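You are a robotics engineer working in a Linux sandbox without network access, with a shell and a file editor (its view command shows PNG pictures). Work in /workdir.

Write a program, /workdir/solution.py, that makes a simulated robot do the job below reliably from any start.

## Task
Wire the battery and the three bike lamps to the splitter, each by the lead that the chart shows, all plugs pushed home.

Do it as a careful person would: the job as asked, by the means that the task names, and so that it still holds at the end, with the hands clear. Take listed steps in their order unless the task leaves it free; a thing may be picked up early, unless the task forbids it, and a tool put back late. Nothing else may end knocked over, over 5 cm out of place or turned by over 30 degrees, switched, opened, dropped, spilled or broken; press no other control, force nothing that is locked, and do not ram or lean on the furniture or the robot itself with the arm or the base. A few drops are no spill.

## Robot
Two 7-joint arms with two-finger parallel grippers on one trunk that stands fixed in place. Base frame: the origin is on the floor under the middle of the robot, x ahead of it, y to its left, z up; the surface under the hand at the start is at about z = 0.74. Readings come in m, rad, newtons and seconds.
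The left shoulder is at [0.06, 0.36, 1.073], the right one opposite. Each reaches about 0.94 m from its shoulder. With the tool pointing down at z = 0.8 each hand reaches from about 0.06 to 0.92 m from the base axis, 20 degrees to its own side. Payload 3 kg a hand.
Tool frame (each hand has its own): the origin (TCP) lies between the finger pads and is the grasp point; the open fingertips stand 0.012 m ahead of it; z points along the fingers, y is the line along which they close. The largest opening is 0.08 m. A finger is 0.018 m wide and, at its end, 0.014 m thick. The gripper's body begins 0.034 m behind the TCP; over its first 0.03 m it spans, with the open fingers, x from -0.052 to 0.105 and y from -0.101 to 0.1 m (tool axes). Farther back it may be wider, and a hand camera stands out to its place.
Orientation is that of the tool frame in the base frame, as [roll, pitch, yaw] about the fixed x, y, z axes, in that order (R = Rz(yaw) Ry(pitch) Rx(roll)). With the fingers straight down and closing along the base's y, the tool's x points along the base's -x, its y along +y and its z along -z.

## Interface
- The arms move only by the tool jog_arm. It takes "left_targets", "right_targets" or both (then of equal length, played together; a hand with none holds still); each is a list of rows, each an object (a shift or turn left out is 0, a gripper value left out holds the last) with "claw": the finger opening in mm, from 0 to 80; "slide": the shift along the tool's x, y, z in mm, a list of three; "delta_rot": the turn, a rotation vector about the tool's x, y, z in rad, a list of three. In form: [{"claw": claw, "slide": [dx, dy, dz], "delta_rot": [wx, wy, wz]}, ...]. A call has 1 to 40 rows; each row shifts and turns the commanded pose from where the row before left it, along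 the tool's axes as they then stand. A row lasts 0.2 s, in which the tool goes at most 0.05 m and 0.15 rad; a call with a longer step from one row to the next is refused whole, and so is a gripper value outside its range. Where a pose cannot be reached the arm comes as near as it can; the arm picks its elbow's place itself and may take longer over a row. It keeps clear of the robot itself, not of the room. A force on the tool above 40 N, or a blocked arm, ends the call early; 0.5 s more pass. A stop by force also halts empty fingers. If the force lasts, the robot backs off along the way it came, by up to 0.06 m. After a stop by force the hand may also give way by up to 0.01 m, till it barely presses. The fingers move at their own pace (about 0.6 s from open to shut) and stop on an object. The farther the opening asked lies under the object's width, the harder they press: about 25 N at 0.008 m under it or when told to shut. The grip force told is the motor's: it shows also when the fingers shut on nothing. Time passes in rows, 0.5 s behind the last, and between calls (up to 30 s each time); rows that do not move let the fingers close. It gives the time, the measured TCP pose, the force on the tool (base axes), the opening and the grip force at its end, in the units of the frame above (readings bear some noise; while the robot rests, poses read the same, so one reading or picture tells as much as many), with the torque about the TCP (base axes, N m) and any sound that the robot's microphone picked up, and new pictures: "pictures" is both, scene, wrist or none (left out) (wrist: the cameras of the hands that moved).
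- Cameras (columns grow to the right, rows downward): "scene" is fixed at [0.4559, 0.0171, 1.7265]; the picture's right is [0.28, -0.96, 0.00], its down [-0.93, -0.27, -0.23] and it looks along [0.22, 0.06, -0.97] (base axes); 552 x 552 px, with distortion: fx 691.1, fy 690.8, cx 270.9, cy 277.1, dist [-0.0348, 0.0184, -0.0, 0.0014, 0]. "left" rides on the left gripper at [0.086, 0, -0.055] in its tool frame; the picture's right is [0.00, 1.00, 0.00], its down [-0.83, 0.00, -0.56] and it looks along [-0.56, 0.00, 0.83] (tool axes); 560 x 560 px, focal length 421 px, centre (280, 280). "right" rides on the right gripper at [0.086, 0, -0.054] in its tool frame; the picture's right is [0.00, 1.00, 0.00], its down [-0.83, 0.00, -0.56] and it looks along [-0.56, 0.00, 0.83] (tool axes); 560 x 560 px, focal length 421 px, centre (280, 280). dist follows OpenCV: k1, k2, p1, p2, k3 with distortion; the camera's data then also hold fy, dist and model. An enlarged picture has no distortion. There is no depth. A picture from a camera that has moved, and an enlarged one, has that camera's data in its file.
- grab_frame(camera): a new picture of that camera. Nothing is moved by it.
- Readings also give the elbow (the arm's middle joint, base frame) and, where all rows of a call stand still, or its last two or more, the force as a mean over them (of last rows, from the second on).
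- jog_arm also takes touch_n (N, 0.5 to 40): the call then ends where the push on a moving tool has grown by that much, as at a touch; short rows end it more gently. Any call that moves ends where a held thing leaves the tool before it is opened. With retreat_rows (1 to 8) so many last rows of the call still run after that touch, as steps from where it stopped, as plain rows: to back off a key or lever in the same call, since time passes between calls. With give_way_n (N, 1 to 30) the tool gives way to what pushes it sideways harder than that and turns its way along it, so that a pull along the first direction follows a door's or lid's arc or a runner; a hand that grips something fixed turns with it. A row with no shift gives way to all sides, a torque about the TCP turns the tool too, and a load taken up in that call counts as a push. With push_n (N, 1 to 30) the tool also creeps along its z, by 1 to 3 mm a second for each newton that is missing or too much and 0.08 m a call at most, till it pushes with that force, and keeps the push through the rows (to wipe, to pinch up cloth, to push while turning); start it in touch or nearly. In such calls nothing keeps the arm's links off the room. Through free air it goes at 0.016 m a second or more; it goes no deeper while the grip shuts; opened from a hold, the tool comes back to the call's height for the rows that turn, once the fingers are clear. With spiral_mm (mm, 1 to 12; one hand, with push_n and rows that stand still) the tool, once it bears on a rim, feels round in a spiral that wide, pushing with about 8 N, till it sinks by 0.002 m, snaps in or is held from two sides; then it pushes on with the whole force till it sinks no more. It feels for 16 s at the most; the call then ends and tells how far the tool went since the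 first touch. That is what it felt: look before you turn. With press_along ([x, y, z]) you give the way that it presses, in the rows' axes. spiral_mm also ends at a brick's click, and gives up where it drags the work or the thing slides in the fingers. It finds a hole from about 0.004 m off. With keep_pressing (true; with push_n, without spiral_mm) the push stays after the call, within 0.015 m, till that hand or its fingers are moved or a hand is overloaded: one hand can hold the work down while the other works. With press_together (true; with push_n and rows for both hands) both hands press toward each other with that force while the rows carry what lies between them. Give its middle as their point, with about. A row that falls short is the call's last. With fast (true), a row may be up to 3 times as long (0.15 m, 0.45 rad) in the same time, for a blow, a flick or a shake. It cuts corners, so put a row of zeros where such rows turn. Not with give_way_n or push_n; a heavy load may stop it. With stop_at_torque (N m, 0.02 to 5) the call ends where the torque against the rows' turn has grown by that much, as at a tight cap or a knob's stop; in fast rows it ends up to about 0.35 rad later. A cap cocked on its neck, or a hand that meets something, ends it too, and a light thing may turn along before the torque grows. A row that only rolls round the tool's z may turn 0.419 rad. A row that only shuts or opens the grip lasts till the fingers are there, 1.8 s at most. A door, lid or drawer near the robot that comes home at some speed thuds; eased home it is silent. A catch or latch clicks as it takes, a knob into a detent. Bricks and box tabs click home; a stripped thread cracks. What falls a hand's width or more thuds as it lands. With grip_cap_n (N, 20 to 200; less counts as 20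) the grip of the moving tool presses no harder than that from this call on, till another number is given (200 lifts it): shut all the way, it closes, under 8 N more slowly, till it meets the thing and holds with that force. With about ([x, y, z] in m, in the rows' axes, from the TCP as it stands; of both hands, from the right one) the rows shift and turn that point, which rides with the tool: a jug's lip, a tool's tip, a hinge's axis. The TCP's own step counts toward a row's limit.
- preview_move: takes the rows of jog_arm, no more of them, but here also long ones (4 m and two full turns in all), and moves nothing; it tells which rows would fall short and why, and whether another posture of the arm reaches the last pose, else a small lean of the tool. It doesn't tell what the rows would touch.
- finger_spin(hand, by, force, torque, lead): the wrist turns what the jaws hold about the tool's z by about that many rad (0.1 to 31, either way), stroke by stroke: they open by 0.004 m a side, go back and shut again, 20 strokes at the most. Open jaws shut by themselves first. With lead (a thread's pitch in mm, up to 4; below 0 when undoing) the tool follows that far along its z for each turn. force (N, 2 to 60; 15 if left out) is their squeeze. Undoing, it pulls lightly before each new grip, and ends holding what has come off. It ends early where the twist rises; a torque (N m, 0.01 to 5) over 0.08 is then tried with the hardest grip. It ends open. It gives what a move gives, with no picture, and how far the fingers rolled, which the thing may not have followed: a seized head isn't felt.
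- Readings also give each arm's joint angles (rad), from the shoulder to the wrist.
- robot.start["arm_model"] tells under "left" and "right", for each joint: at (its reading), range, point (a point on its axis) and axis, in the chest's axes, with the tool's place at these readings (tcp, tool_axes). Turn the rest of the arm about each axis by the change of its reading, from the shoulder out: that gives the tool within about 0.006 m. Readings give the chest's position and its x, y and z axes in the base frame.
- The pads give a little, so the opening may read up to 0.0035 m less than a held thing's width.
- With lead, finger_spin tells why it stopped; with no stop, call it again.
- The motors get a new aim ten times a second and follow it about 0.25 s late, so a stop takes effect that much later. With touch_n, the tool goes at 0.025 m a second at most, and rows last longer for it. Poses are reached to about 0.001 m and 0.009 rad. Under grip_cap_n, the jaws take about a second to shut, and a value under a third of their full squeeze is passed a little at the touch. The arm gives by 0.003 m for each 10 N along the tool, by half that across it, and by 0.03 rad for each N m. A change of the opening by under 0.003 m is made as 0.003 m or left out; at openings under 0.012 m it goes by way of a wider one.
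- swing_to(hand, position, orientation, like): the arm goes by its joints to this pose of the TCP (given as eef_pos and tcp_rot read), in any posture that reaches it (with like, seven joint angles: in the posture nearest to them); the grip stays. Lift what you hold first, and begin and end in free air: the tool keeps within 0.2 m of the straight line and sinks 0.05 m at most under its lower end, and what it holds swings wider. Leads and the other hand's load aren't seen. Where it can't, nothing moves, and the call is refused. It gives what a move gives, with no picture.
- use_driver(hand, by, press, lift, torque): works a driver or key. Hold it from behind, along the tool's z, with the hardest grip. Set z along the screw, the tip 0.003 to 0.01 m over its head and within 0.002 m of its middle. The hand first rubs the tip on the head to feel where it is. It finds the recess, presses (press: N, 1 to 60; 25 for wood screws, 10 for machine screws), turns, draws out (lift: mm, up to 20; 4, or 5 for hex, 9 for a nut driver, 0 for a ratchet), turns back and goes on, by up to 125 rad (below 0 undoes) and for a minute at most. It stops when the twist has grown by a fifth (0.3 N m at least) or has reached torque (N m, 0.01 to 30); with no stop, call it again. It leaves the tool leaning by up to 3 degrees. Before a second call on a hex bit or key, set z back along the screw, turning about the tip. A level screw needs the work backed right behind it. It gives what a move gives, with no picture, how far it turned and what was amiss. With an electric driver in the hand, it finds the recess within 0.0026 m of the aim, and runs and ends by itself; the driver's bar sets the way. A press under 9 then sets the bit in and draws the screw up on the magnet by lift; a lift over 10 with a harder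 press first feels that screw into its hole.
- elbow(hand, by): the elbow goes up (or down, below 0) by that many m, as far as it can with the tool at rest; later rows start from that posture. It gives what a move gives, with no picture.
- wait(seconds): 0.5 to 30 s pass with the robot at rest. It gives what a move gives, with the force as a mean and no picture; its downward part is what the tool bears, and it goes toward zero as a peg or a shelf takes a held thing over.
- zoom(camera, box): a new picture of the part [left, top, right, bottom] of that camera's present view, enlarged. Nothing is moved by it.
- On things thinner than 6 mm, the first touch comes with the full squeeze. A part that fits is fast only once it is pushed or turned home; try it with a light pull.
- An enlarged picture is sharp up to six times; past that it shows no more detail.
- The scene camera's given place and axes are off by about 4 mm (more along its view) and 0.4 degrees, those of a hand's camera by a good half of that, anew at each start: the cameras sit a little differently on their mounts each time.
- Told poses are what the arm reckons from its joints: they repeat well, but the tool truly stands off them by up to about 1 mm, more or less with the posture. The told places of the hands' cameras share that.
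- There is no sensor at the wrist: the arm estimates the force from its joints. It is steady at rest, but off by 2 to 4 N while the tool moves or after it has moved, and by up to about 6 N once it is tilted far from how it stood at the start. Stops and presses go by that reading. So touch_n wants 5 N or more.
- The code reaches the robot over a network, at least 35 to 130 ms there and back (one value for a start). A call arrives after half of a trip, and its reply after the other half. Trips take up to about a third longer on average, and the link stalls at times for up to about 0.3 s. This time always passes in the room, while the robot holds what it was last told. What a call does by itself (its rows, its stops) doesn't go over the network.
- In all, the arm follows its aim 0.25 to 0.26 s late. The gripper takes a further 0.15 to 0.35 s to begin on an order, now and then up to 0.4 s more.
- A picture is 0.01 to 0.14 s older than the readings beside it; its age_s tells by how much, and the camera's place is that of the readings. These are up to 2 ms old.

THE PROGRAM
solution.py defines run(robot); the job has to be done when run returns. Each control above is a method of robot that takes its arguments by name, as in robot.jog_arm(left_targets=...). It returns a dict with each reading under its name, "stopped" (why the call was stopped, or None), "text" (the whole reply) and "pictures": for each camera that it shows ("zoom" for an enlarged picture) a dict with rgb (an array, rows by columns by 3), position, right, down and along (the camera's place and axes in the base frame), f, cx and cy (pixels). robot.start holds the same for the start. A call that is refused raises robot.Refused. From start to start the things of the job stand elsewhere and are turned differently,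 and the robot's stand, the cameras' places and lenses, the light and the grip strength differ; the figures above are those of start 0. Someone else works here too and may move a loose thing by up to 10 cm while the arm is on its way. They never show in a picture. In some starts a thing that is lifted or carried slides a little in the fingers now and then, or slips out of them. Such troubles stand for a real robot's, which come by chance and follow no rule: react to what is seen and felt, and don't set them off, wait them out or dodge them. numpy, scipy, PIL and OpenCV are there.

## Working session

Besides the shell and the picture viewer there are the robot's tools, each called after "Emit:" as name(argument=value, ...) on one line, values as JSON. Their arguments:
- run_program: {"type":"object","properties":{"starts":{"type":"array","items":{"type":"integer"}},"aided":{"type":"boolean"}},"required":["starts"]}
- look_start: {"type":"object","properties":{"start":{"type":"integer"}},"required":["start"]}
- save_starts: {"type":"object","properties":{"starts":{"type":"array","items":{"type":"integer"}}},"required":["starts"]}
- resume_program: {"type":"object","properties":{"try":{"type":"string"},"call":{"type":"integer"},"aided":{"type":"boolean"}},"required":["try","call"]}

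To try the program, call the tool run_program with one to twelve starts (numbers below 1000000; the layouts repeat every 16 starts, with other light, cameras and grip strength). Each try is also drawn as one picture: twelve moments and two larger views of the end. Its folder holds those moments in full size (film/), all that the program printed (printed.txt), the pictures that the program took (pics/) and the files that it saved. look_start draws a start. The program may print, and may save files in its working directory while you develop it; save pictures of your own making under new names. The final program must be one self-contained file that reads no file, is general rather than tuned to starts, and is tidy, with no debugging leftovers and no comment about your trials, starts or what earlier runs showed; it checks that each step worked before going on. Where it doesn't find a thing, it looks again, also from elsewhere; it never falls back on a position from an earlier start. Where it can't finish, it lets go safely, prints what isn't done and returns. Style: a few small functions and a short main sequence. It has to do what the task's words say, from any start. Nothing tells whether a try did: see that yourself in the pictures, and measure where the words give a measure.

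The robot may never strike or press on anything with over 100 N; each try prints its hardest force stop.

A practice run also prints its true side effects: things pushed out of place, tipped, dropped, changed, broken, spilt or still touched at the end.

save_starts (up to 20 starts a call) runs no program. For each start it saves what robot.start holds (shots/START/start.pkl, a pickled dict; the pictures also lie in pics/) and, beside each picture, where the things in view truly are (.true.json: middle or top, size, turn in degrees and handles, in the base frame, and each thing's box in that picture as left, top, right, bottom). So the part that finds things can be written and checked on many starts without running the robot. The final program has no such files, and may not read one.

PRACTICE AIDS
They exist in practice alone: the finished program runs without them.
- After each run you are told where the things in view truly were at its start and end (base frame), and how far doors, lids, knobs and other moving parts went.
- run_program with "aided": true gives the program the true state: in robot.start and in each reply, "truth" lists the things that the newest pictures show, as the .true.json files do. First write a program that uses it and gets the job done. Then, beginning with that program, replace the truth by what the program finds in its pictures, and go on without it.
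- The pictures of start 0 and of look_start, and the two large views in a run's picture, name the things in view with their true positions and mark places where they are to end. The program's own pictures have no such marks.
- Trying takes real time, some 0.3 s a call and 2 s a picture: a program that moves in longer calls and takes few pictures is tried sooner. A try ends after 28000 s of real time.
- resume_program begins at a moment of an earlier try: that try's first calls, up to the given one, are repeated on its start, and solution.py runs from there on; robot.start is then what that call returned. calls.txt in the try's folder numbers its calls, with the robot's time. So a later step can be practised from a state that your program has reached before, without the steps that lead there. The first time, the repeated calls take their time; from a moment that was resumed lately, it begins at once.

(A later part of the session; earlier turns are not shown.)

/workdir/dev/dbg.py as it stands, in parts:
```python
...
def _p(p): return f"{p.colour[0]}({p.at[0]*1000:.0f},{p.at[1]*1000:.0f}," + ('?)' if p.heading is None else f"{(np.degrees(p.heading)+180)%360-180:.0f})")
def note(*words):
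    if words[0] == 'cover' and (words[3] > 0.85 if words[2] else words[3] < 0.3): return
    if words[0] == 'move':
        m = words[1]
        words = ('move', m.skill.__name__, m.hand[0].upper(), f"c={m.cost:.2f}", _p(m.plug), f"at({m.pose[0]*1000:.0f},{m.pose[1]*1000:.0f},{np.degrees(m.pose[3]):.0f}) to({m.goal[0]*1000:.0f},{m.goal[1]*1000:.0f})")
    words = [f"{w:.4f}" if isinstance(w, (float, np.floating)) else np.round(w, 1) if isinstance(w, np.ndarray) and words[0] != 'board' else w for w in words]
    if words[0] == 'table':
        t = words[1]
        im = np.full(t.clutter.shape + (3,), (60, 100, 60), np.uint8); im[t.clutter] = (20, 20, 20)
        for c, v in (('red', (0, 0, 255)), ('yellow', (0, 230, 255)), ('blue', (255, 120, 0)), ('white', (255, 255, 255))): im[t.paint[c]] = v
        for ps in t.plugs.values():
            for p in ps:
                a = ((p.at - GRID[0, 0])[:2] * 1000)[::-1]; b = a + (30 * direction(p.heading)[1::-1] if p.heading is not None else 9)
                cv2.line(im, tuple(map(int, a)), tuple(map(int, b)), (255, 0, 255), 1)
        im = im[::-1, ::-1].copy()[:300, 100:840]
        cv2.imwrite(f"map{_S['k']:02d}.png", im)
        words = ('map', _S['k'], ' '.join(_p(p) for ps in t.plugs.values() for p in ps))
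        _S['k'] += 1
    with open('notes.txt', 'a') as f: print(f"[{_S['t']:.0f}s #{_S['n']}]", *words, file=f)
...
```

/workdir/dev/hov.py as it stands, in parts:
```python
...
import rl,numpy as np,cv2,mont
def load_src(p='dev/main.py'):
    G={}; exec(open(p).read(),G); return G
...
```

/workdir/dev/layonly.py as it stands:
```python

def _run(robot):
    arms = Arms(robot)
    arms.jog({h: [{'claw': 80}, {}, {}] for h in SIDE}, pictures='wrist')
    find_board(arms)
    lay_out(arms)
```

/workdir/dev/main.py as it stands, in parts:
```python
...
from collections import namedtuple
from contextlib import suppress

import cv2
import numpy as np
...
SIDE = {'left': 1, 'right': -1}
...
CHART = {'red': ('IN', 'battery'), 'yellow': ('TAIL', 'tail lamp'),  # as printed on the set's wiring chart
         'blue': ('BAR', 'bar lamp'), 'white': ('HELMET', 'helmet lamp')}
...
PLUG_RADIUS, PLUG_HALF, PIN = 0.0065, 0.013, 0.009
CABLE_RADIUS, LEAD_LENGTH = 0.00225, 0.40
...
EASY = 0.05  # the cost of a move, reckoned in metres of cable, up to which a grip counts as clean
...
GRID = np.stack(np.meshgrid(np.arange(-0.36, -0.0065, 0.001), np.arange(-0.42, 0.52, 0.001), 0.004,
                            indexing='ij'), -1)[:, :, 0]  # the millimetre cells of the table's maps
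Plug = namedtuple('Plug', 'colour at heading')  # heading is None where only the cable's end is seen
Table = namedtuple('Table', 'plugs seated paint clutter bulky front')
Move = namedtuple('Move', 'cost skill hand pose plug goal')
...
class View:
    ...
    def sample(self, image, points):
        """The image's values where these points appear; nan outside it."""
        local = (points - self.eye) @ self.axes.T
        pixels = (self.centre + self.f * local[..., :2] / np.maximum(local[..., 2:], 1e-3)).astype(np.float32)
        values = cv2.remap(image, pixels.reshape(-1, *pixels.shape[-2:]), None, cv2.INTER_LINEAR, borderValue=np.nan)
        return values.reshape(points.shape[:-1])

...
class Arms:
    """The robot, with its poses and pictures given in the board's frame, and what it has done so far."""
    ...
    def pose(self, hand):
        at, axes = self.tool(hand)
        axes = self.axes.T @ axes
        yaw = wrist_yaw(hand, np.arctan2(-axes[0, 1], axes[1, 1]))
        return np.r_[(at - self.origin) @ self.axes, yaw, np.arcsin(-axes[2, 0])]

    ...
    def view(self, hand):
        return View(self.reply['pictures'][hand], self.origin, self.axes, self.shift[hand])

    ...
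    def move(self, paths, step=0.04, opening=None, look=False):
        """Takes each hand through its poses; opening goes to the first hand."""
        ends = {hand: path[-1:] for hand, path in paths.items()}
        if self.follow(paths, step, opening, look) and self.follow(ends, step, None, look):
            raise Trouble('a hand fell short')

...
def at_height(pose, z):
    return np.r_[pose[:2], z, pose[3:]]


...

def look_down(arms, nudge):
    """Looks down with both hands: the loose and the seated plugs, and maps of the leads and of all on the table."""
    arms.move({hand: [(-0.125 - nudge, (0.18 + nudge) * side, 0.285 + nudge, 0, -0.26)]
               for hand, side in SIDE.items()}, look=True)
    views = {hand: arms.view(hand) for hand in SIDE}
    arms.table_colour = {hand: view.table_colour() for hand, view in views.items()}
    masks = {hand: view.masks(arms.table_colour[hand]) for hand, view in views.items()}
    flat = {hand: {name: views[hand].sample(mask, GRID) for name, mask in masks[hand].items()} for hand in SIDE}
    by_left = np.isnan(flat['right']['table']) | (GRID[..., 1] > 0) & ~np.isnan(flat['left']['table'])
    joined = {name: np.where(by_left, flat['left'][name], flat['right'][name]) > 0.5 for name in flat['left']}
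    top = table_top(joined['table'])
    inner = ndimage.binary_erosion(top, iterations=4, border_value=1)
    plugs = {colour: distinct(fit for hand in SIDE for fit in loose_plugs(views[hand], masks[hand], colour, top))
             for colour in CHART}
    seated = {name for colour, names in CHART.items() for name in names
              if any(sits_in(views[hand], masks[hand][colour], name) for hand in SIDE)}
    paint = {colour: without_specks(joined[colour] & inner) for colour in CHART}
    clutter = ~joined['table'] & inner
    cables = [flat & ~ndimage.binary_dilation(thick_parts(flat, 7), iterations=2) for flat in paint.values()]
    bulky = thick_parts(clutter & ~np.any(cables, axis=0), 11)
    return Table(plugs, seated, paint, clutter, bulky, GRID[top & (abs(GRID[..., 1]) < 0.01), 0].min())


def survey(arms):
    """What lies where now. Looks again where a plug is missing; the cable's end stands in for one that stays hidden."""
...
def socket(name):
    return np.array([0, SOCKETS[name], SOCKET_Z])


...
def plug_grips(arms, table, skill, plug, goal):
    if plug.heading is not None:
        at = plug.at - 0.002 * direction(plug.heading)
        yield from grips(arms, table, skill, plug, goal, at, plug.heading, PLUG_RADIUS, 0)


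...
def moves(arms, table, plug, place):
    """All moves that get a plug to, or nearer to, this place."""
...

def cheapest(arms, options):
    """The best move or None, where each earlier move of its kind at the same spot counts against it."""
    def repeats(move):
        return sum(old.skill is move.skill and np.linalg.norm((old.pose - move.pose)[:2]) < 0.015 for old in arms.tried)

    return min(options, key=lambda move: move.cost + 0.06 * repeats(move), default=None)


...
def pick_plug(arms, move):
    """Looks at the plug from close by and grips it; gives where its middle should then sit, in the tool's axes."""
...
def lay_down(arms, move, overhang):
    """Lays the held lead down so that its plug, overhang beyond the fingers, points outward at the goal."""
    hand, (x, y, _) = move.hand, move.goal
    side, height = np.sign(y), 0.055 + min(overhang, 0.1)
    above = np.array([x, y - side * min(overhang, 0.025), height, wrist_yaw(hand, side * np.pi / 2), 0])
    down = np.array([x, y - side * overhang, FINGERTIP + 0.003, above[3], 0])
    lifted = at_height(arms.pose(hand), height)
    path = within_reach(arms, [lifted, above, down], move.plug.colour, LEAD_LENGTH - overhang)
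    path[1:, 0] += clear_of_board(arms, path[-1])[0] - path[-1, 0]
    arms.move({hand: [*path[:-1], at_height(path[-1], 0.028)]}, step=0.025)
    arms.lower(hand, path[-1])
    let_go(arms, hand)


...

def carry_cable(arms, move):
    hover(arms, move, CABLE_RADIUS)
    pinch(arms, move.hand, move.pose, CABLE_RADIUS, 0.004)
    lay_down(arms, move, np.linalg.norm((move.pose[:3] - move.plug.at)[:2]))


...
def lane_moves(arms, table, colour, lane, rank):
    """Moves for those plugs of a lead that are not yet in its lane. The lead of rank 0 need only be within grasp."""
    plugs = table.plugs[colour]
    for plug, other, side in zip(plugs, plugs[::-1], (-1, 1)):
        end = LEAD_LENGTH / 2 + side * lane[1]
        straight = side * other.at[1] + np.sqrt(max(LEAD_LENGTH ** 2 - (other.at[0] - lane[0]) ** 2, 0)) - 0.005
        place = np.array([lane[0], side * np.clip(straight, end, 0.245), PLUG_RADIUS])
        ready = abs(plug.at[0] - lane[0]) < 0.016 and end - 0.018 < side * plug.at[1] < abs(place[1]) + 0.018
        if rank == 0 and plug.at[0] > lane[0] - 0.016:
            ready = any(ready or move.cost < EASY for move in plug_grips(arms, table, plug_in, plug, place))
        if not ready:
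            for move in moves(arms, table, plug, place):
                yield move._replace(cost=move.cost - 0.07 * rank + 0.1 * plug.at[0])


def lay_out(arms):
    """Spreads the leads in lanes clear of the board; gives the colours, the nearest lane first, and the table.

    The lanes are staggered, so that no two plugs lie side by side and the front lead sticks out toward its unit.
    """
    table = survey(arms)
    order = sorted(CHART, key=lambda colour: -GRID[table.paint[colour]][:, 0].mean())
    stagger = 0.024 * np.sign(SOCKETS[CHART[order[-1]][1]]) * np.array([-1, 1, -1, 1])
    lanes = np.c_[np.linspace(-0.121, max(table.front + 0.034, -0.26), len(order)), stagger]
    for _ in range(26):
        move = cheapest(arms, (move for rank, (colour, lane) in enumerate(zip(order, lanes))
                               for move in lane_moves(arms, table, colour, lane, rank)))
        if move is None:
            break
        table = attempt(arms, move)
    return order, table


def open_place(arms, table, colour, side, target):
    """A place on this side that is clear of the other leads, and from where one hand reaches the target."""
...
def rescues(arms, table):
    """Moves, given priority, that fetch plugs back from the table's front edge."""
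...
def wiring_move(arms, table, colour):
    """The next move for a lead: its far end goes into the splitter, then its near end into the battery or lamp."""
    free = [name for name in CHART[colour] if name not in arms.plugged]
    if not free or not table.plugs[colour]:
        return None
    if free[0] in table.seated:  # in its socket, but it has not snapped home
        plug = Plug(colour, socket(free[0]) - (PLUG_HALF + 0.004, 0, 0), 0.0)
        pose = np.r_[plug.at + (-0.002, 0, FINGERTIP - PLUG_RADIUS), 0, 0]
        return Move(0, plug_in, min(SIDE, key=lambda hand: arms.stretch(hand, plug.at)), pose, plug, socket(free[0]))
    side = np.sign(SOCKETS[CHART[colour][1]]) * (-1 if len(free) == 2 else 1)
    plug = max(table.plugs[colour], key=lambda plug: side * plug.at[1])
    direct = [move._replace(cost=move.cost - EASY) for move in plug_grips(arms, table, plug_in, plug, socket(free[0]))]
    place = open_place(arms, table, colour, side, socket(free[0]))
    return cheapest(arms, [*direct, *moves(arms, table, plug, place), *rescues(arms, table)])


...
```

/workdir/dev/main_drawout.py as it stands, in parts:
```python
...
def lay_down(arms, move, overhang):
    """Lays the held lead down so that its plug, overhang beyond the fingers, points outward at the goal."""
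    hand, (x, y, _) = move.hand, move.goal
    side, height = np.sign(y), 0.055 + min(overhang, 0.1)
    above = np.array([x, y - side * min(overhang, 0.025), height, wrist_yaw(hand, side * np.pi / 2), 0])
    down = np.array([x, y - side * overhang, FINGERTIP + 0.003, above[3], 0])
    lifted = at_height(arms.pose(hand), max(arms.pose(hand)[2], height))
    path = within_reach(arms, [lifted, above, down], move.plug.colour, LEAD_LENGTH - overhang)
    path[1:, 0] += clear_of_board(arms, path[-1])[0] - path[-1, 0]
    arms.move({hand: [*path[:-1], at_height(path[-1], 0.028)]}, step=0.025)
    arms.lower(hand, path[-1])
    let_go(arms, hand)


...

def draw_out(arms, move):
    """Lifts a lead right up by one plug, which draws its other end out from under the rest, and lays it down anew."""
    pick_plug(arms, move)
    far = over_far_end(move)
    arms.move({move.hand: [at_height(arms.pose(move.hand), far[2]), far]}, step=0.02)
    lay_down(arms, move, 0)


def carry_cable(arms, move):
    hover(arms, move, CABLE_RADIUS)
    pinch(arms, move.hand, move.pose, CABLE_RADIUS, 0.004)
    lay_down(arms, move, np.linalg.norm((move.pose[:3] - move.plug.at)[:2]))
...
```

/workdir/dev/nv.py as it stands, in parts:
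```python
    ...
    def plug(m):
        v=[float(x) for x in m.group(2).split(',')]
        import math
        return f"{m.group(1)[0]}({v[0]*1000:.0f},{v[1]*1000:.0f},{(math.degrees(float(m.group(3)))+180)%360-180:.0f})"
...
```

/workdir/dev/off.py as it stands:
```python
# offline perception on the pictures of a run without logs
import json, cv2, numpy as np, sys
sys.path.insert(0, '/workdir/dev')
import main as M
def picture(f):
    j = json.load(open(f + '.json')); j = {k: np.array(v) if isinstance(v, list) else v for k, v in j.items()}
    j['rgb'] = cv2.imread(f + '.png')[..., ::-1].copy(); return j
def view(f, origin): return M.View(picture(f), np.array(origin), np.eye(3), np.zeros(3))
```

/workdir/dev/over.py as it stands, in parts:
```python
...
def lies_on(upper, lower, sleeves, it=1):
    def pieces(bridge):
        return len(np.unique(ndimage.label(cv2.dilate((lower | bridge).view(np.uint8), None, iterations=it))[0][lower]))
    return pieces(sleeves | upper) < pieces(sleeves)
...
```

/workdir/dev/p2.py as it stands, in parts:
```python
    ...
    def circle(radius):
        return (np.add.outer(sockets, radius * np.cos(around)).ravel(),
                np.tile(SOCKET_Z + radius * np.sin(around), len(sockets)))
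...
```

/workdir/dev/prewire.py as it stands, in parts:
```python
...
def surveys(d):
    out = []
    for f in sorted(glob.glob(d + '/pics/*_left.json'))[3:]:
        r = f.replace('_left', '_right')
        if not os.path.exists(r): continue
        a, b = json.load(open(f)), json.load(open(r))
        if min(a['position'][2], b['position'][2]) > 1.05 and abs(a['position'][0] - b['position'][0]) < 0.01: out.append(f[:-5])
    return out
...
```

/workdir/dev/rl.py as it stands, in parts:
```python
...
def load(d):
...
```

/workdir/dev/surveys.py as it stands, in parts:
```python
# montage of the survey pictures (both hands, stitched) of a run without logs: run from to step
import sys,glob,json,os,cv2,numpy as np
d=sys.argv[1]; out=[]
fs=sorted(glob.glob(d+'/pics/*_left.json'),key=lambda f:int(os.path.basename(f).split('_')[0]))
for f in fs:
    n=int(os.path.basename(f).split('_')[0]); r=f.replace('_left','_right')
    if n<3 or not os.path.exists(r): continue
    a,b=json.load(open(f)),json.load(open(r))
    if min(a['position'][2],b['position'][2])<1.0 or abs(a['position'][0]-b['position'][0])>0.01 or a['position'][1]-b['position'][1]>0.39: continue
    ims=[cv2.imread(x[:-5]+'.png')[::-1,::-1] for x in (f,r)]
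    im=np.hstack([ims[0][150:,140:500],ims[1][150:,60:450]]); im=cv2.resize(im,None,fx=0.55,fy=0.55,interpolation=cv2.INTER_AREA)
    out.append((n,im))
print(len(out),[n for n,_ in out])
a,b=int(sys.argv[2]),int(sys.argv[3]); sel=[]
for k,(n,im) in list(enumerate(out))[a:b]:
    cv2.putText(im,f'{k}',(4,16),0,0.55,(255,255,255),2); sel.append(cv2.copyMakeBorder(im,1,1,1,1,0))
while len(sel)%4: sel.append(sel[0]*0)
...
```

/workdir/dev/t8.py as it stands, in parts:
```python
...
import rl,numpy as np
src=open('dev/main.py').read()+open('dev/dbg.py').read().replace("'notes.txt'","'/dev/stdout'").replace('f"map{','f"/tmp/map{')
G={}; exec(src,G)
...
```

View /tmp/m.png

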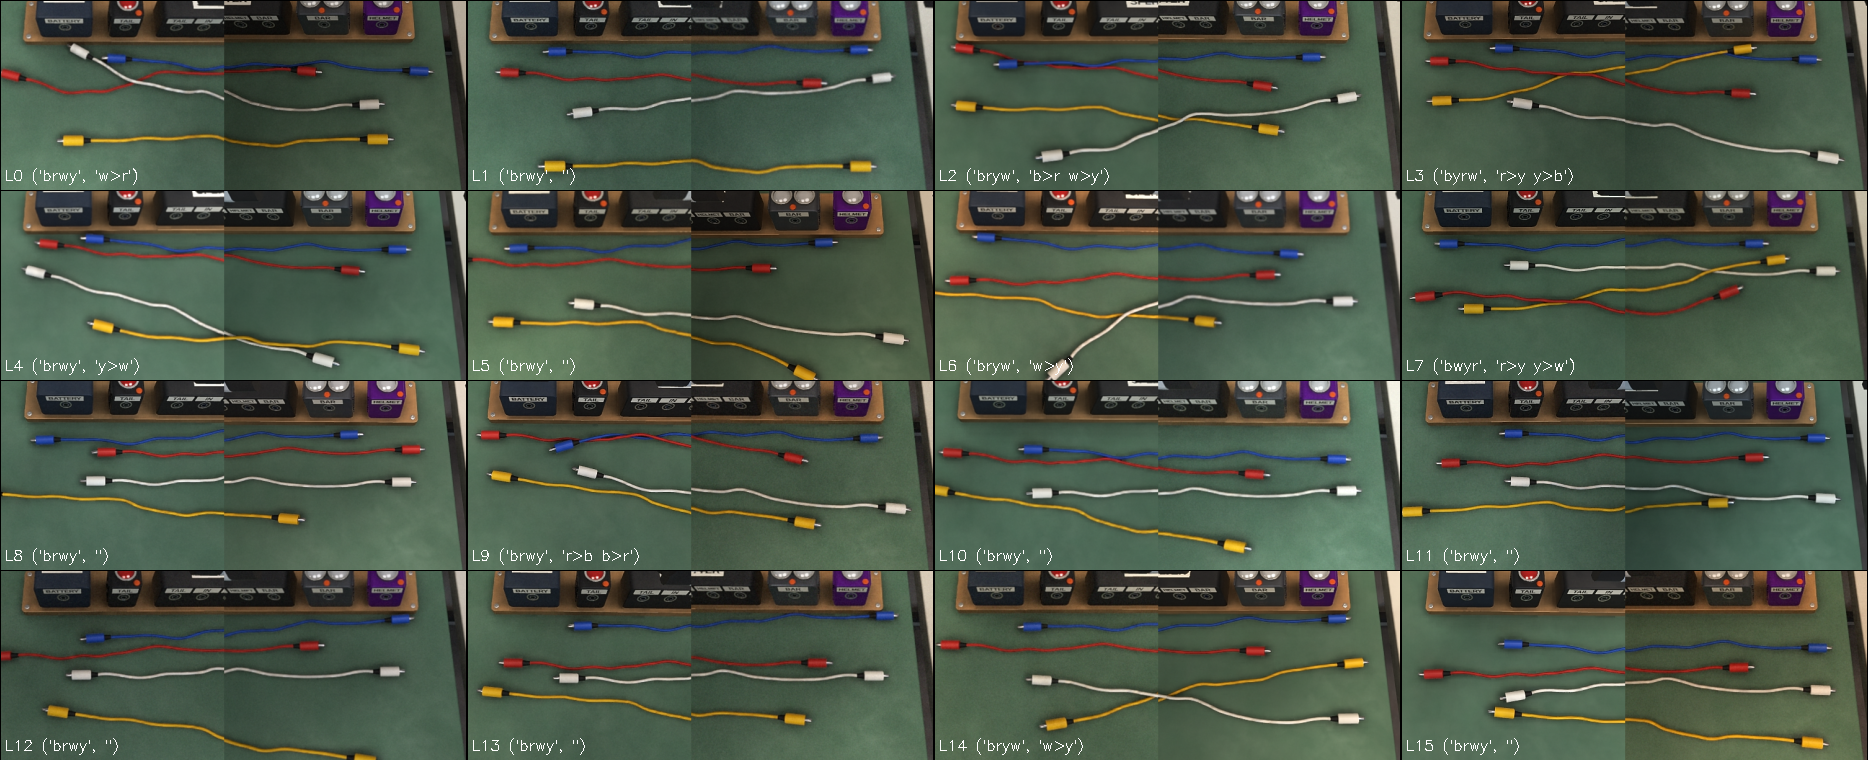

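```bash
cd /workdir && cp dev/main.py dev/main_v5.py && python - <<'EOF'
s = open('dev/main.py').read()
def rep(a, b):
    global s
    assert s.count(a) == 1, (s.count(a), a)
    s = s.replace(a, b)
rep("from contextlib import suppress\n", "from contextlib import suppress\nfrom itertools import combinations, permutations\n")
rep("Table = namedtuple('Table', 'plugs seated paint clutter bulky front')",
    "Table = namedtuple('Table', 'plugs seated paint clutter bulky front stacked')  # stacked: (upper, lower) colours")
rep('''def look_down(arms, nudge):''', '''def lies_on(upper, lower, sleeves):
    """Whether the upper lead's paint fills a gap in the lower one's."""
    def pieces(bridge):
        return len(np.unique(ndimage.label(cv2.dilate((lower | bridge).view(np.uint8), None))[0][lower]))

    return pieces(sleeves | upper) < pieces(sleeves)


def look_down(arms, nudge):''')
rep('''    return Table(plugs, seated, paint, clutter, bulky, GRID[top & (abs(GRID[..., 1]) < 0.01), 0].min())
''', '''    stacked = {(one, two) for one, two in permutations(CHART, 2) if lies_on(paint[one], paint[two], joined['black'])}
    return Table(plugs, seated, paint, clutter, bulky, GRID[top & (abs(GRID[..., 1]) < 0.01), 0].min(), stacked)
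''')
rep('''def cheapest(arms, options):''', '''def draw_outs(arms, table, plug, place):
    """The ways to lift a whole lead out by this plug, which is tried twice at the most."""
    if sum(old.skill is draw_out and old.plug.colour == plug.colour for old in arms.tried) < 2:
        yield from (move._replace(cost=move.cost + 0.1) for move in plug_grips(arms, table, draw_out, plug, place))


def cheapest(arms, options):''')
rep("    lifted = at_height(arms.pose(hand), height)\n", "    lifted = at_height(arms.pose(hand), max(arms.pose(hand)[2], height))\n")
rep('''def carry_cable(arms, move):''', '''def draw_out(arms, move):
    """Lifts a lead by one plug until it hangs free of the others, and lays it down on top of them, far end first."""
    pick_plug(arms, move)
    pose, (x, y, _) = arms.pose(move.hand), move.goal
    x, far = max(x, -0.145) + 0.035, -np.sign(y) * min(LEAD_LENGTH - 0.015 - abs(y), 0.18)
    hanging = [(x, across, LEAD_LENGTH + 0.04, -0.5 * SIDE[move.hand], 0.5) for across in (0.4 * pose[1], far)]
    arms.move({move.hand: [at_height(pose, 0.15), *hanging]}, step=0.02, look=True)
    lay_down(arms, move, 0)


def carry_cable(arms, move):''')
rep('''    """Moves for those plugs of a lead that are not yet in its lane. The lead of rank 0 need only be within grasp."""
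''', '''    """Moves for those plugs of a lead that are not yet in its lane.

    The lead of rank 0 need only be within grasp, but no other may lie on it, or that would be dragged to the board.
    """
''')
rep('''                yield move._replace(cost=move.cost - 0.07 * rank + 0.1 * plug.at[0])
''', '''                yield move._replace(cost=move.cost - 0.07 * rank + 0.1 * plug.at[0])
        if rank == 0 and any(lower == colour for _, lower in table.stacked):
            yield from draw_outs(arms, table, plug, np.array([lane[0], side * (end + 0.01), PLUG_RADIUS]))


def lane_order(table):
    """The colours, the one nearest to the board first, but each after those that it lies on."""
    depth = {colour: GRID[table.paint[colour]][:, 0].mean() for colour in CHART}
    return min(permutations(CHART), key=lambda order: len(table.stacked & set(combinations(order, 2)))
               + sum(rank * depth[colour] for rank, colour in enumerate(order)))
''')
rep("    order = sorted(CHART, key=lambda colour: -GRID[table.paint[colour]][:, 0].mean())\n", "    order = lane_order(table)\n")
rep('''    plug = max(table.plugs[colour], key=lambda plug: side * plug.at[1])
    direct = [move._replace(cost=move.cost - EASY) for move in plug_grips(arms, table, plug_in, plug, socket(free[0]))]
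    place = open_place(arms, table, colour, side, socket(free[0]))
    return cheapest(arms, [*direct, *moves(arms, table, plug, place), *rescues(arms, table)])
''', '''    plug, *second = sorted(table.plugs[colour], key=lambda plug: -side * plug.at[1])
    place = open_place(arms, table, colour, side, socket(free[0]))
    options = [move._replace(cost=move.cost - EASY) for move in plug_grips(arms, table, plug_in, plug, socket(free[0]))]
    options += moves(arms, table, plug, place)
    if second and not any(plug_grips(arms, table, plug_in, second[0], socket(free[1]))):  # easier fetched now than later
        fetches = [*moves(arms, table, second[0], open_place(arms, table, colour, -side, socket(free[1]))),
                   *draw_outs(arms, table, plug, place)]
        options += [move._replace(cost=move.cost - 0.25) for move in fetches]
    return cheapest(arms, [*options, *rescues(arms, table)])
''')
open('dev/main.py', 'w').write(s)
d = open('dev/dbg.py').read()
d = d.replace("' '.join(_p(p) for ps in t.plugs.values() for p in ps))", "' '.join(_p(p) for ps in t.plugs.values() for p in ps), ' '.join(a[0] + '>' + b[0] for a, b in sorted(t.stacked)))")
open('dev/dbg.py', 'w').write(d)
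EOF
awk 'length>120{print FILENAME": "FNR}' dev/main.py
cat > dev/keeporder.py <<'EOF'

def lane_order(table):
    return sorted(CHART, key=lambda colour: -GRID[table.paint[colour]][:, 0].mean() - (colour == 'blue'))
EOF
cat dev/main.py dev/dbg.py dev/layonly.py dev/keeporder.py > solution.py; python -m py_compile solution.py; grep -n 'plug_in' runs/052_start185/notes.txt runs/033_start82/notes.txt | awk -F: '!s[$1]++'
```

```text
dev/main.py: 745
dev/main.py: 884
runs/052_start185/notes.txt:63:[277s #110] move plug_in R c=0.05 b(-135,175,86) at(-135,173,86) to(0,-57)
runs/033_start82/notes.txt:83:[372s #150] move plug_in R c=-0.04 b(-127,224,108) at(-126,222,108) to(0,-57)
```

Emit:
resume_program(try="052_start114", call=109)

```text
start 114: the program ran to its end; ended at 919 s after 264 calls; force stops 0; side effects: none; picture: runs/053_start114/film.png
truly, at the start (base frame, m): blue lead middle [0.577, -0.023, 0.744]; blue plug middle [0.57, 0.179, 0.747], turned 1.0 degrees; blue plug middle [0.58, -0.225, 0.746], turned -179.0 degrees; red lead middle [0.563, 0.044, 0.743]; red plug middle [0.595, 0.243, 0.746], turned -8.0 degrees; red plug middle [0.535, -0.156, 0.746], turned 171.0 degrees; white lead middle [0.482, -0.076, 0.744]; white plug middle [0.442, 0.12, 0.746], turned 7.0 degrees; white plug middle [0.518, -0.274, 0.746], turned -170.0 degrees; yellow lead middle [0.496, 0.034, 0.743]; yellow plug middle [0.507, 0.235, 0.746], turned -5.0 degrees; yellow plug middle [0.473, -0.167, 0.746], turned 172.0 degrees; pedal platform middle [0.627, 0.41, 0.81], turned -90.0 degrees; wiring chart middle [0.831, 0.003, 0.873], turned -91.0 degrees; spindle nut middle [0.544, 0.44, 0.763], turned -90.0 degrees
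truly, at the end (base frame, m): blue lead middle [0.504, 0.008, 0.752]; blue plug middle [0.491, 0.202, 0.746], turned -180.0 degrees; blue plug middle [0.501, -0.118, 0.747], turned -59.0 degrees; red lead middle [0.467, -0.044, 0.743]; red plug middle [0.461, 0.158, 0.747], turned 2.0 degrees; red plug middle [0.467, -0.246, 0.747], turned 177.0 degrees; white lead middle [0.38, -0.047, 0.743]; white plug middle [0.386, 0.155, 0.747], turned -3.0 degrees; white plug middle [0.386, -0.249, 0.747], turned -179.0 degrees; yellow lead middle [0.419, 0.025, 0.758]; yellow plug middle [0.42, 0.201, 0.747], turned -179.0 degrees; yellow plug middle [0.423, -0.098, 0.747], turned -28.0 degrees; pedal platform middle [0.627, 0.41, 0.81], turned -90.0 degrees; wiring chart middle [0.831, 0.003, 0.873], turned -91.0 degrees
Trying again: the fingers came down on something
```

```bash
cd /workdir; grep -E 'map|move|trouble|again' runs/053_start114/notes.txt | cut -c1-190; ls runs/053_start114/pics | head -5; python dev/surveys.py runs/053_start114 0 16
```

```text
[276s #4] map 0 r(-158,-228,-96) r(-159,176,97) y(-190,-176,-96) y(-190,227,91) b(-120,-183,-90) b(-131,155,25) w(-227,-226,-91) w(-224,178,97) b>r b>y r>b
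[276s #4] move draw_out R c=0.10 b(-120,-183,-90) at(-120,-181,-90) to(-121,-186)
[309s #15] map 1 r(-163,-255,-119) r(-162,109,130) y(-189,-175,-96) y(-190,227,92) b(-118,-190,-86) b(-132,144,35) w(-227,-225,-90) w(-224,178,98) b>r b>w b>y
[309s #15] move carry_cable R c=-0.01 r(-162,109,130) at(-139,82,128) to(-156,176)
[334s #25] map 2 r(-146,-227,-92) r(-155,176,90) y(-189,-175,-96) y(-190,228,92) b(-119,-192,-82) b(-167,195,73) w(-227,-225,-90) w(-224,178,97) b>r b>y
[334s #25] move carry_cable L c=0.10 b(-167,195,73) at(-183,132,86) to(-121,224)
[358s #35] map 3 r(-146,-227,-91) r(-155,176,90) y(-192,-137,-117) y(-110,254,83) b(-131,-124,-144) b(-127,225,96) w(-227,-225,-91) w(-224,177,97) b>y y>r
[358s #35] move carry_plug L c=-0.15 y(-192,-137,-117) at(-191,-135,-117) to(-190,-176)
[379s #44] map 4 r(-146,-227,-92) r(-155,176,90) y(-193,-181,-90) y(-115,213,78) b(-130,-124,-143) b(-129,226,95) w(-227,-226,-90) w(-224,178,97) b>y y>r
[379s #44] move carry_plug R c=0.05 b(-130,-124,-143) at(-129,-123,207) to(-121,-176)
[412s #56] map 5 r(-147,-227,-88) r(-155,176,90) y(-195,-186,-91) y(-106,201,84) b(-103,-162,-38) b(-128,137,113) w(-227,-226,-93) w(-224,177,96) b>y y>r
[412s #56] move carry_cable L c=-0.06 y(-106,201,84) at(-110,164,90) to(-190,224)
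[434s #66] map 6 r(-147,-227,-88) r(-155,177,91) y(-187,-169,-108) y(-189,226,93) b(-100,-155,-10) b(-141,142,82) w(-228,-225,-90) w(-224,178,96) y>b
[434s #66] move carry_plug L c=0.08 b(-141,142,82) at(-141,140,82) to(-121,240)
[458s #78] look again
[461s #79] look again
[461s #79] map 7 r(-147,-227,-89) r(-156,188,?) y(-170,-111,-111) y(-203,265,117) b(-107,-56,0) b(-117,242,91) w(-227,-226,-91) w(-224,177,96) b>r b>y r>y y>b y>r
[461s #79] move carry_plug R c=-0.15 y(-203,265,117) at(-202,263,117) to(-190,245)
[487s #89] map 8 r(-147,-227,-90) r(-152,177,91) y(-172,-118,-117) y(-191,254,103) b(-107,-57,4) b(-116,242,94) w(-227,-226,-90) w(-224,178,96) b>y r>y y>b y>r
[487s #89] move carry_plug L c=-0.11 y(-172,-118,-117) at(-171,-116,-127) to(-190,-176)
[512s #99] map 9 r(-147,-226,-90) r(-153,178,92) y(-186,-182,-100) y(-178,219,87) b(-100,-57,33) b(-125,218,81) w(-227,-226,-90) w(-225,178,97) b>r b>y r>b y>b
[512s #99] move draw_out L c=0.10 b(-125,218,81) at(-125,216,81) to(-121,234)
[543s #109] map 10 r(-147,-226,-89) r(-152,178,89) y(-191,5,-173) y(-179,192,160) b(-174,-56,-168) b(-118,237,65) w(-227,-226,-91) w(-224,178,96) b>r b>y y>r
[543s #109] move carry_plug R c=-0.15 y(-191,5,-173) at(-189,5,187) to(-190,-202)
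[572s #118] map 11 r(-146,-227,-89) r(-151,178,95) y(-193,-218,-77) y(-160,156,109) b(-193,-136,151) b(-128,138,80) w(-227,-226,-91) w(-224,178,99) b>r b>y y>r
[572s #118] move carry_cable R c=0.15 b(-193,-136,151) at(-179,-170,152) to(-121,-245)
[586s #123] trouble the fingers came down on something
[593s #126] map 12 r(-146,-226,-89) r(-151,177,93) y(-203,-200,-68) y(-164,159,115) b(-197,-140,161) b(-126,139,79) w(-227,-226,-92) w(-224,178,97) b>y y>r
[593s #126] move carry_plug L c=0.09 b(-126,139,79) at(-127,137,79) to(-121,245)
[616s #138] map 13 r(-145,-224,-94) r(-151,179,91) y(-205,-200,-64) y(-167,161,119) b(-154,-83,-158) b(-119,238,82) w(-227,-226,-90) w(-224,177,97) b>r b>y r>y y>r
[616s #138] move carry_plug R c=0.12 b(-154,-83,-158) at(-152,-82,192) to(-121,-176)
[648s #150] map 14 r(-145,-224,-94) r(-151,179,91) y(-205,-200,-65) y(-166,162,119) b(-116,-186,-166) b(-70,120,81) w(-227,-226,-91) w(-224,178,97) y>r
[648s #150] move rake L c=0.08 b(-70,120,81) at(-43,112,0) to(-110,105)
[662s #155] map 15 r(-145,-224,-94) r(-150,179,91) y(-205,-200,-65) y(-166,162,119) b(-116,-186,-166) b(-124,120,97) w(-227,-226,-91) w(-224,178,98) y>r
[662s #155] move carry_plug L c=0.10 b(-124,120,97) at(-124,118,97) to(-121,224)
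[684s #166] map 16 r(-144,-224,-95) r(-147,179,92) y(-205,-200,-65) y(-160,163,116) b(-111,-96,-151) b(-119,224,90) w(-227,-226,-92) w(-223,178,97) y>r
[684s #166] move carry_cable L c=0.10 y(-160,163,116) at(-162,-60,73) to(-190,224)
[710s #176] map 17 r(-146,-224,-94) r(-150,180,93) y(-205,45,63) y(-157,217,83) b(-111,-96,-150) b(-120,224,89) w(-227,-227,-91) w(-225,177,88) y>r
[710s #176] move carry_plug L c=-0.15 y(-157,217,83) at(-157,215,83) to(-190,245)
[734s #186] map 18 r(-146,-224,-94) r(-150,180,92) y(-210,49,79) y(-189,246,93) b(-111,-96,-150) b(-120,224,90) w(-227,-227,-90) w(-224,177,88) y>r
[734s #186] move carry_plug R c=-0.09 y(-210,49,79) at(-210,47,79) to(-190,-176)
[762s #198] map 19 r(-145,-224,-94) r(-150,180,93) y(-179,-134,-49) y(-188,110,90) b(-110,-96,-150) b(-120,224,89) w(-226,-227,-88) w(-224,177,88) y>w
[762s #198] move carry_plug L c=-0.15 y(-188,110,90) at(-188,108,90) to(-190,245)
[784s #207] map 20 r(-146,-224,-94) r(-150,180,92) y(-171,28,-22) y(-190,246,90) b(-111,-96,-150) b(-121,224,89) w(-227,-227,-89) w(-224,177,87) y>w
[784s #207] move carry_plug R c=-0.10 y(-171,28,-22) at(-173,29,-22) to(-190,-176)
[809s #217] map 21 r(-146,-224,-95) r(-150,180,92) y(-186,-153,-114) y(-184,134,92) b(-111,-96,-150) b(-121,224,90) w(-227,-227,-90) w(-225,177,87) 
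[809s #217] move carry_plug L c=-0.15 y(-184,134,92) at(-184,132,92) to(-190,242)
[832s #227] map 22 r(-146,-224,-95) r(-149,179,92) y(-188,-52,-113) y(-189,243,90) b(-111,-97,-151) b(-120,223,89) w(-227,-227,-90) w(-224,177,87) 
[832s #227] move carry_plug L c=-0.15 y(-188,-52,-113) at(-187,-50,-113) to(-190,-176)
[853s #236] map 23 r(-145,-224,-95) r(-150,180,91) y(-188,-177,-105) y(-193,94,90) b(-111,-96,-150) b(-120,224,90) w(-227,-227,-89) w(-224,178,86) 
[853s #236] move carry_plug L c=-0.15 y(-193,94,90) at(-193,92,90) to(-190,224)
[874s #245] map 24 r(-146,-224,-94) r(-150,180,93) y(-192,-69,-112) y(-190,224,90) b(-111,-96,-150) b(-121,224,90) w(-227,-227,-89) w(-225,177,88) 
[874s #245] move carry_plug L c=-0.15 y(-192,-69,-112) at(-191,-67,-112) to(-190,-176)
[897s #255] map 25 r(-146,-224,-95) r(-150,180,92) y(-182,-176,-111) y(-195,73,99) b(-111,-96,-150) b(-120,224,90) w(-227,-227,-90) w(-224,178,87) y>r
[897s #255] move carry_plug L c=-0.15 y(-195,73,99) at(-194,71,99) to(-190,224)
[919s #264] map 26 r(-145,-224,-94) r(-150,180,92) y(-188,-75,-118) y(-190,224,91) b(-111,-96,-150) b(-120,224,89) w(-227,-227,-90) w(-224,178,88) 
141_left.json
141_left.png
141_right.json
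141_right.png
143_left.json
29 [141, 143, 146, 159, 170, 182, 192, 205, 216, 229, 241, 252, 263, 273, 281, 294, 307, 312, 324, 335, 345, 358, 367, 378, 389, 398, 408, 418, 427]
```

View /tmp/m.png

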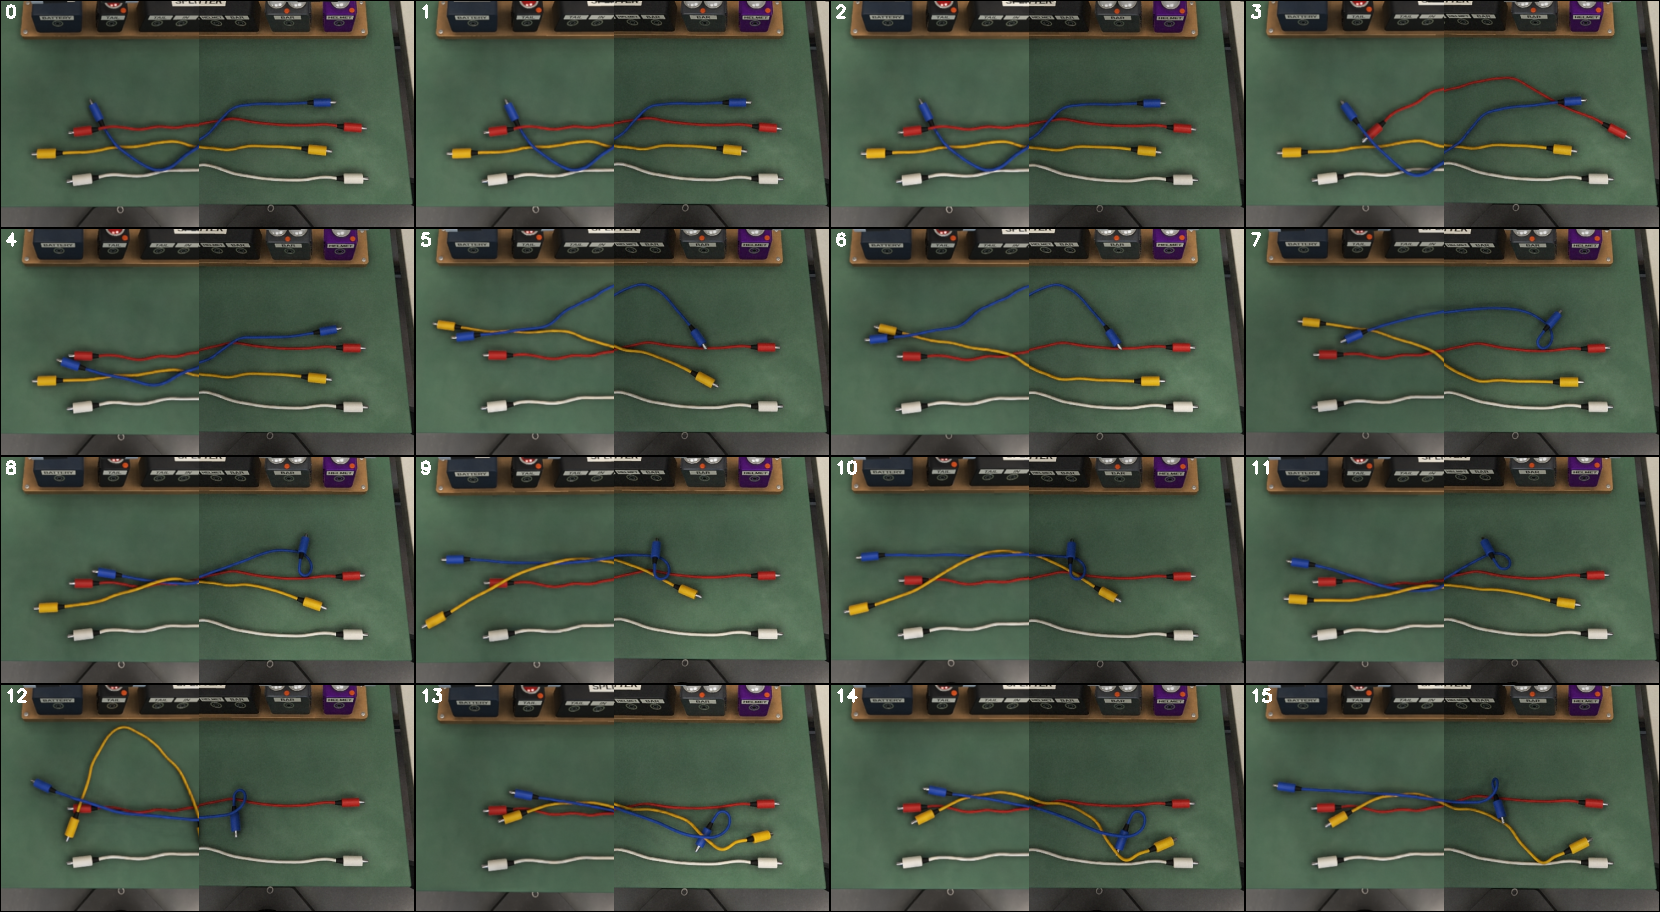

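```bash
cd /workdir && ls runs/053_start114/pics | grep png | sed -n 7,22p | tr '\n' ' '; ls runs/053_start114/pics | grep png | grep -E '^2(5[3-9]|6[0-3])' | tr '\n' ' '; ls runs/053_start114/film; python - <<'EOF'
import pickle, numpy as np
np.set_printoptions(precision=3, suppress=True, linewidth=200)
D = pickle.load(open('runs/053_start114/log.pkl', 'rb'))
for i, (n, kw, r) in enumerate(D['log'][4:15], 5):
    print(i, n, len(kw.get('right_targets', [])), r['t'], np.array(r['right_eef_pos']) - D['origin'], np.array(r['right_tcp_rot']), r['right_finger_gap'], r['stopped'], list((r.get('pictures') or {})))
EOF
```

```text
145_left.png 145_right.png 146_left.png 146_right.png 147_left.png 147_right.png 152_right.png 159_left.png 159_right.png 170_left.png 170_right.png 182_left.png 182_right.png 183_left.png 183_right.png 192_left.png 253_left.png 253_right.png 257_left.png 263_left.png 263_right.png 00_0s.png
01_41s.png
02_78s.png
03_105s.png
04_150s.png
05_211s.png
06_299s.png
07_423s.png
08_596s.png
09_701s.png
10_826s.png
11_919s.png
5 jog_arm 14 280.6 [-0.12  -0.181  0.065] [-3.135 -0.004  1.574] 0.0214 None ['right', 'left']
6 jog_arm 2 281.6 [-0.119 -0.182  0.027] [3.138 0.002 1.574] 0.0214 None []
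7 jog_arm 13 284.7 [-0.119 -0.182  0.014] [3.138 0.002 1.574] 0.0214 None []
8 jog_arm 1 285.9 [-0.119 -0.182  0.014] [3.138 0.002 1.574] 0.0117 None []
9 jog_arm 36 293.6 [-0.086  0.179  0.441] [ 3.134  0.501 -2.646] 0.0117 None ['right']
10 jog_arm 25 299.2 [-0.118 -0.188  0.029] [3.14  0.003 1.582] 0.0117 None []
11 jog_arm 13 302.6 [-0.12  -0.186  0.016] [3.142 0.004 1.572] 0.0117 stopped in row 13 (right hand): the force on the tool changed by as much as was asked; the commanded pose now lies on the row's line, as far along as the tool got []
12 jog_arm 1 303.3 [-0.121 -0.186  0.017] [3.142 0.004 1.572] 0.0117 None []
13 jog_arm 1 304.9 [-0.121 -0.186  0.017] [3.142 0.004 1.572] 0.0197 None []
14 jog_arm 3 306.0 [-0.12  -0.187  0.111] [3.14  0.003 1.574] 0.0197 None []
15 jog_arm 12 308.9 [-0.125 -0.181  0.285] [ 3.136 -0.258 -3.129] 0.0197 None ['right', 'left']
```

```bash
cd /workdir && python - <<'EOF'
import cv2, numpy as np
p = 'runs/053_start114/'
ims = [cv2.imread(p + f) for f in ('pics/152_right.png', 'pics/257_left.png', 'film/06_299s.png')]
cv2.imwrite('/tmp/m.png', np.hstack([cv2.resize(i, (560, 560)) for i in ims]))
EOF
```

```text
(no output)
```

View /tmp/m.png

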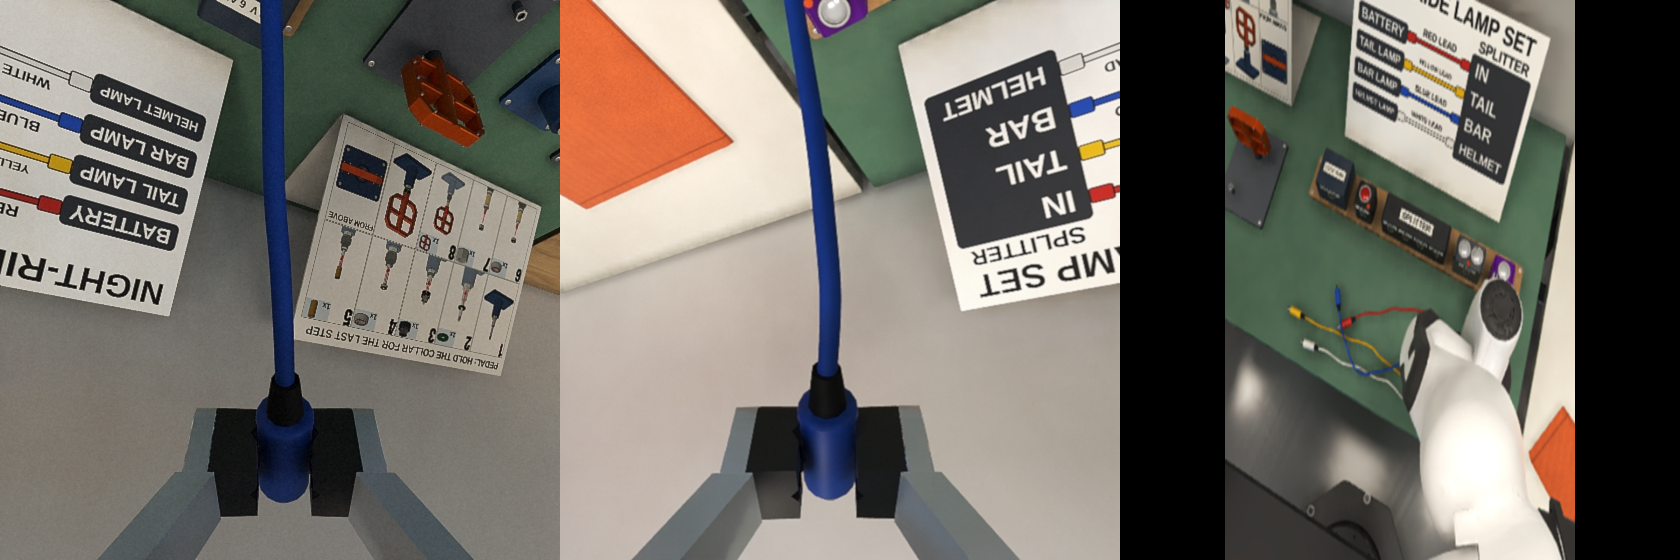

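```bash
cd /workdir && cat > dev/replay.py <<'EOF'
# the planner's view of a logged survey
import sys, pickle, glob; sys.path.insert(0, '/workdir/dev')
from off import *
import os
def surveys(d):
    out = []
    for f in sorted(glob.glob(d + '/pics/*_left.json'), key=lambda f: int(os.path.basename(f).split('_')[0])):
        r = f.replace('_left', '_right')
        if not os.path.exists(r) or int(os.path.basename(f).split('_')[0]) < 3: continue
        a, b = json.load(open(f)), json.load(open(r))
        if min(a['position'][2], b['position'][2]) > 1.0 and abs(a['position'][0] - b['position'][0]) < 0.01 and a['position'][1] - b['position'][1] < 0.39: out.append(f[:-5])
    return out
class R: start = {}
def state(d, k, plugged=()):
    D = pickle.load(open(d + '/log.pkl', 'rb')); f = surveys(d)[k]
    a = M.Arms(R); a.origin, a.axes, a.shift = D['origin'], D['axes'], D['shift']; a.plugged = set(plugged)
    a.reply = {'pictures': {h: picture(f.replace('_left', '_' + h)) for h in M.SIDE}}; a.move = lambda *x, **k: None
    return a, M.survey(a)
def show(ms, n=6):
    for m in sorted(ms, key=lambda m: m.cost)[:n]: print(f"{m.cost:.3f} {m.skill.__name__} {m.hand} {m.plug.colour} at({m.pose[0]*1000:.0f},{m.pose[1]*1000:.0f},{np.degrees(m.pose[3]):.0f})")
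def picture_of(t):
    im = np.full(t.clutter.shape + (3,), (60, 100, 60), np.uint8); im[t.clutter] = (20, 20, 20)
    for c, v in (('red', (0, 0, 255)), ('yellow', (0, 230, 255)), ('blue', (255, 120, 0)), ('white', (255, 255, 255))): im[t.paint[c]] = v
    return im
EOF
python - <<'EOF'
import sys; sys.path.insert(0, 'dev')
from replay import *
a, t = state('runs/053_start114', 4)
p = t.plugs['blue'][1]
show(M.moves(a, t, p, np.array([-0.121, 0.224, 0.0065])), 10)
im = picture_of(t); cv2.circle(im, (420 + 132, 360 - 183), 10, (255, 0, 255), 1)
v = a.view('left'); rgb = np.stack([v.sample(np.ascontiguousarray(v.rgb[..., c]), M.GRID) for c in (2, 1, 0)], -1)
both = [x[140:230, 470:670][::-1, ::-1] for x in (im, np.nan_to_num(rgb).astype(np.uint8))]
cv2.imwrite('/tmp/m.png', cv2.resize(np.hstack(both), None, fx=4, fy=4, interpolation=cv2.INTER_NEAREST))
EOF
```

```text
0.114 carry_cable left blue at(-183,132,86)
0.116 carry_cable right blue at(-183,132,86)
0.121 carry_cable left blue at(-183,132,76)
0.123 carry_cable right blue at(-183,132,76)
0.128 carry_cable left blue at(-183,132,96)
0.129 carry_cable left blue at(-182,137,87)
0.130 carry_cable right blue at(-183,132,96)
0.132 carry_cable right blue at(-182,137,87)
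0.155 carry_cable left blue at(-182,137,97)
0.158 carry_cable right blue at(-182,137,97)
```

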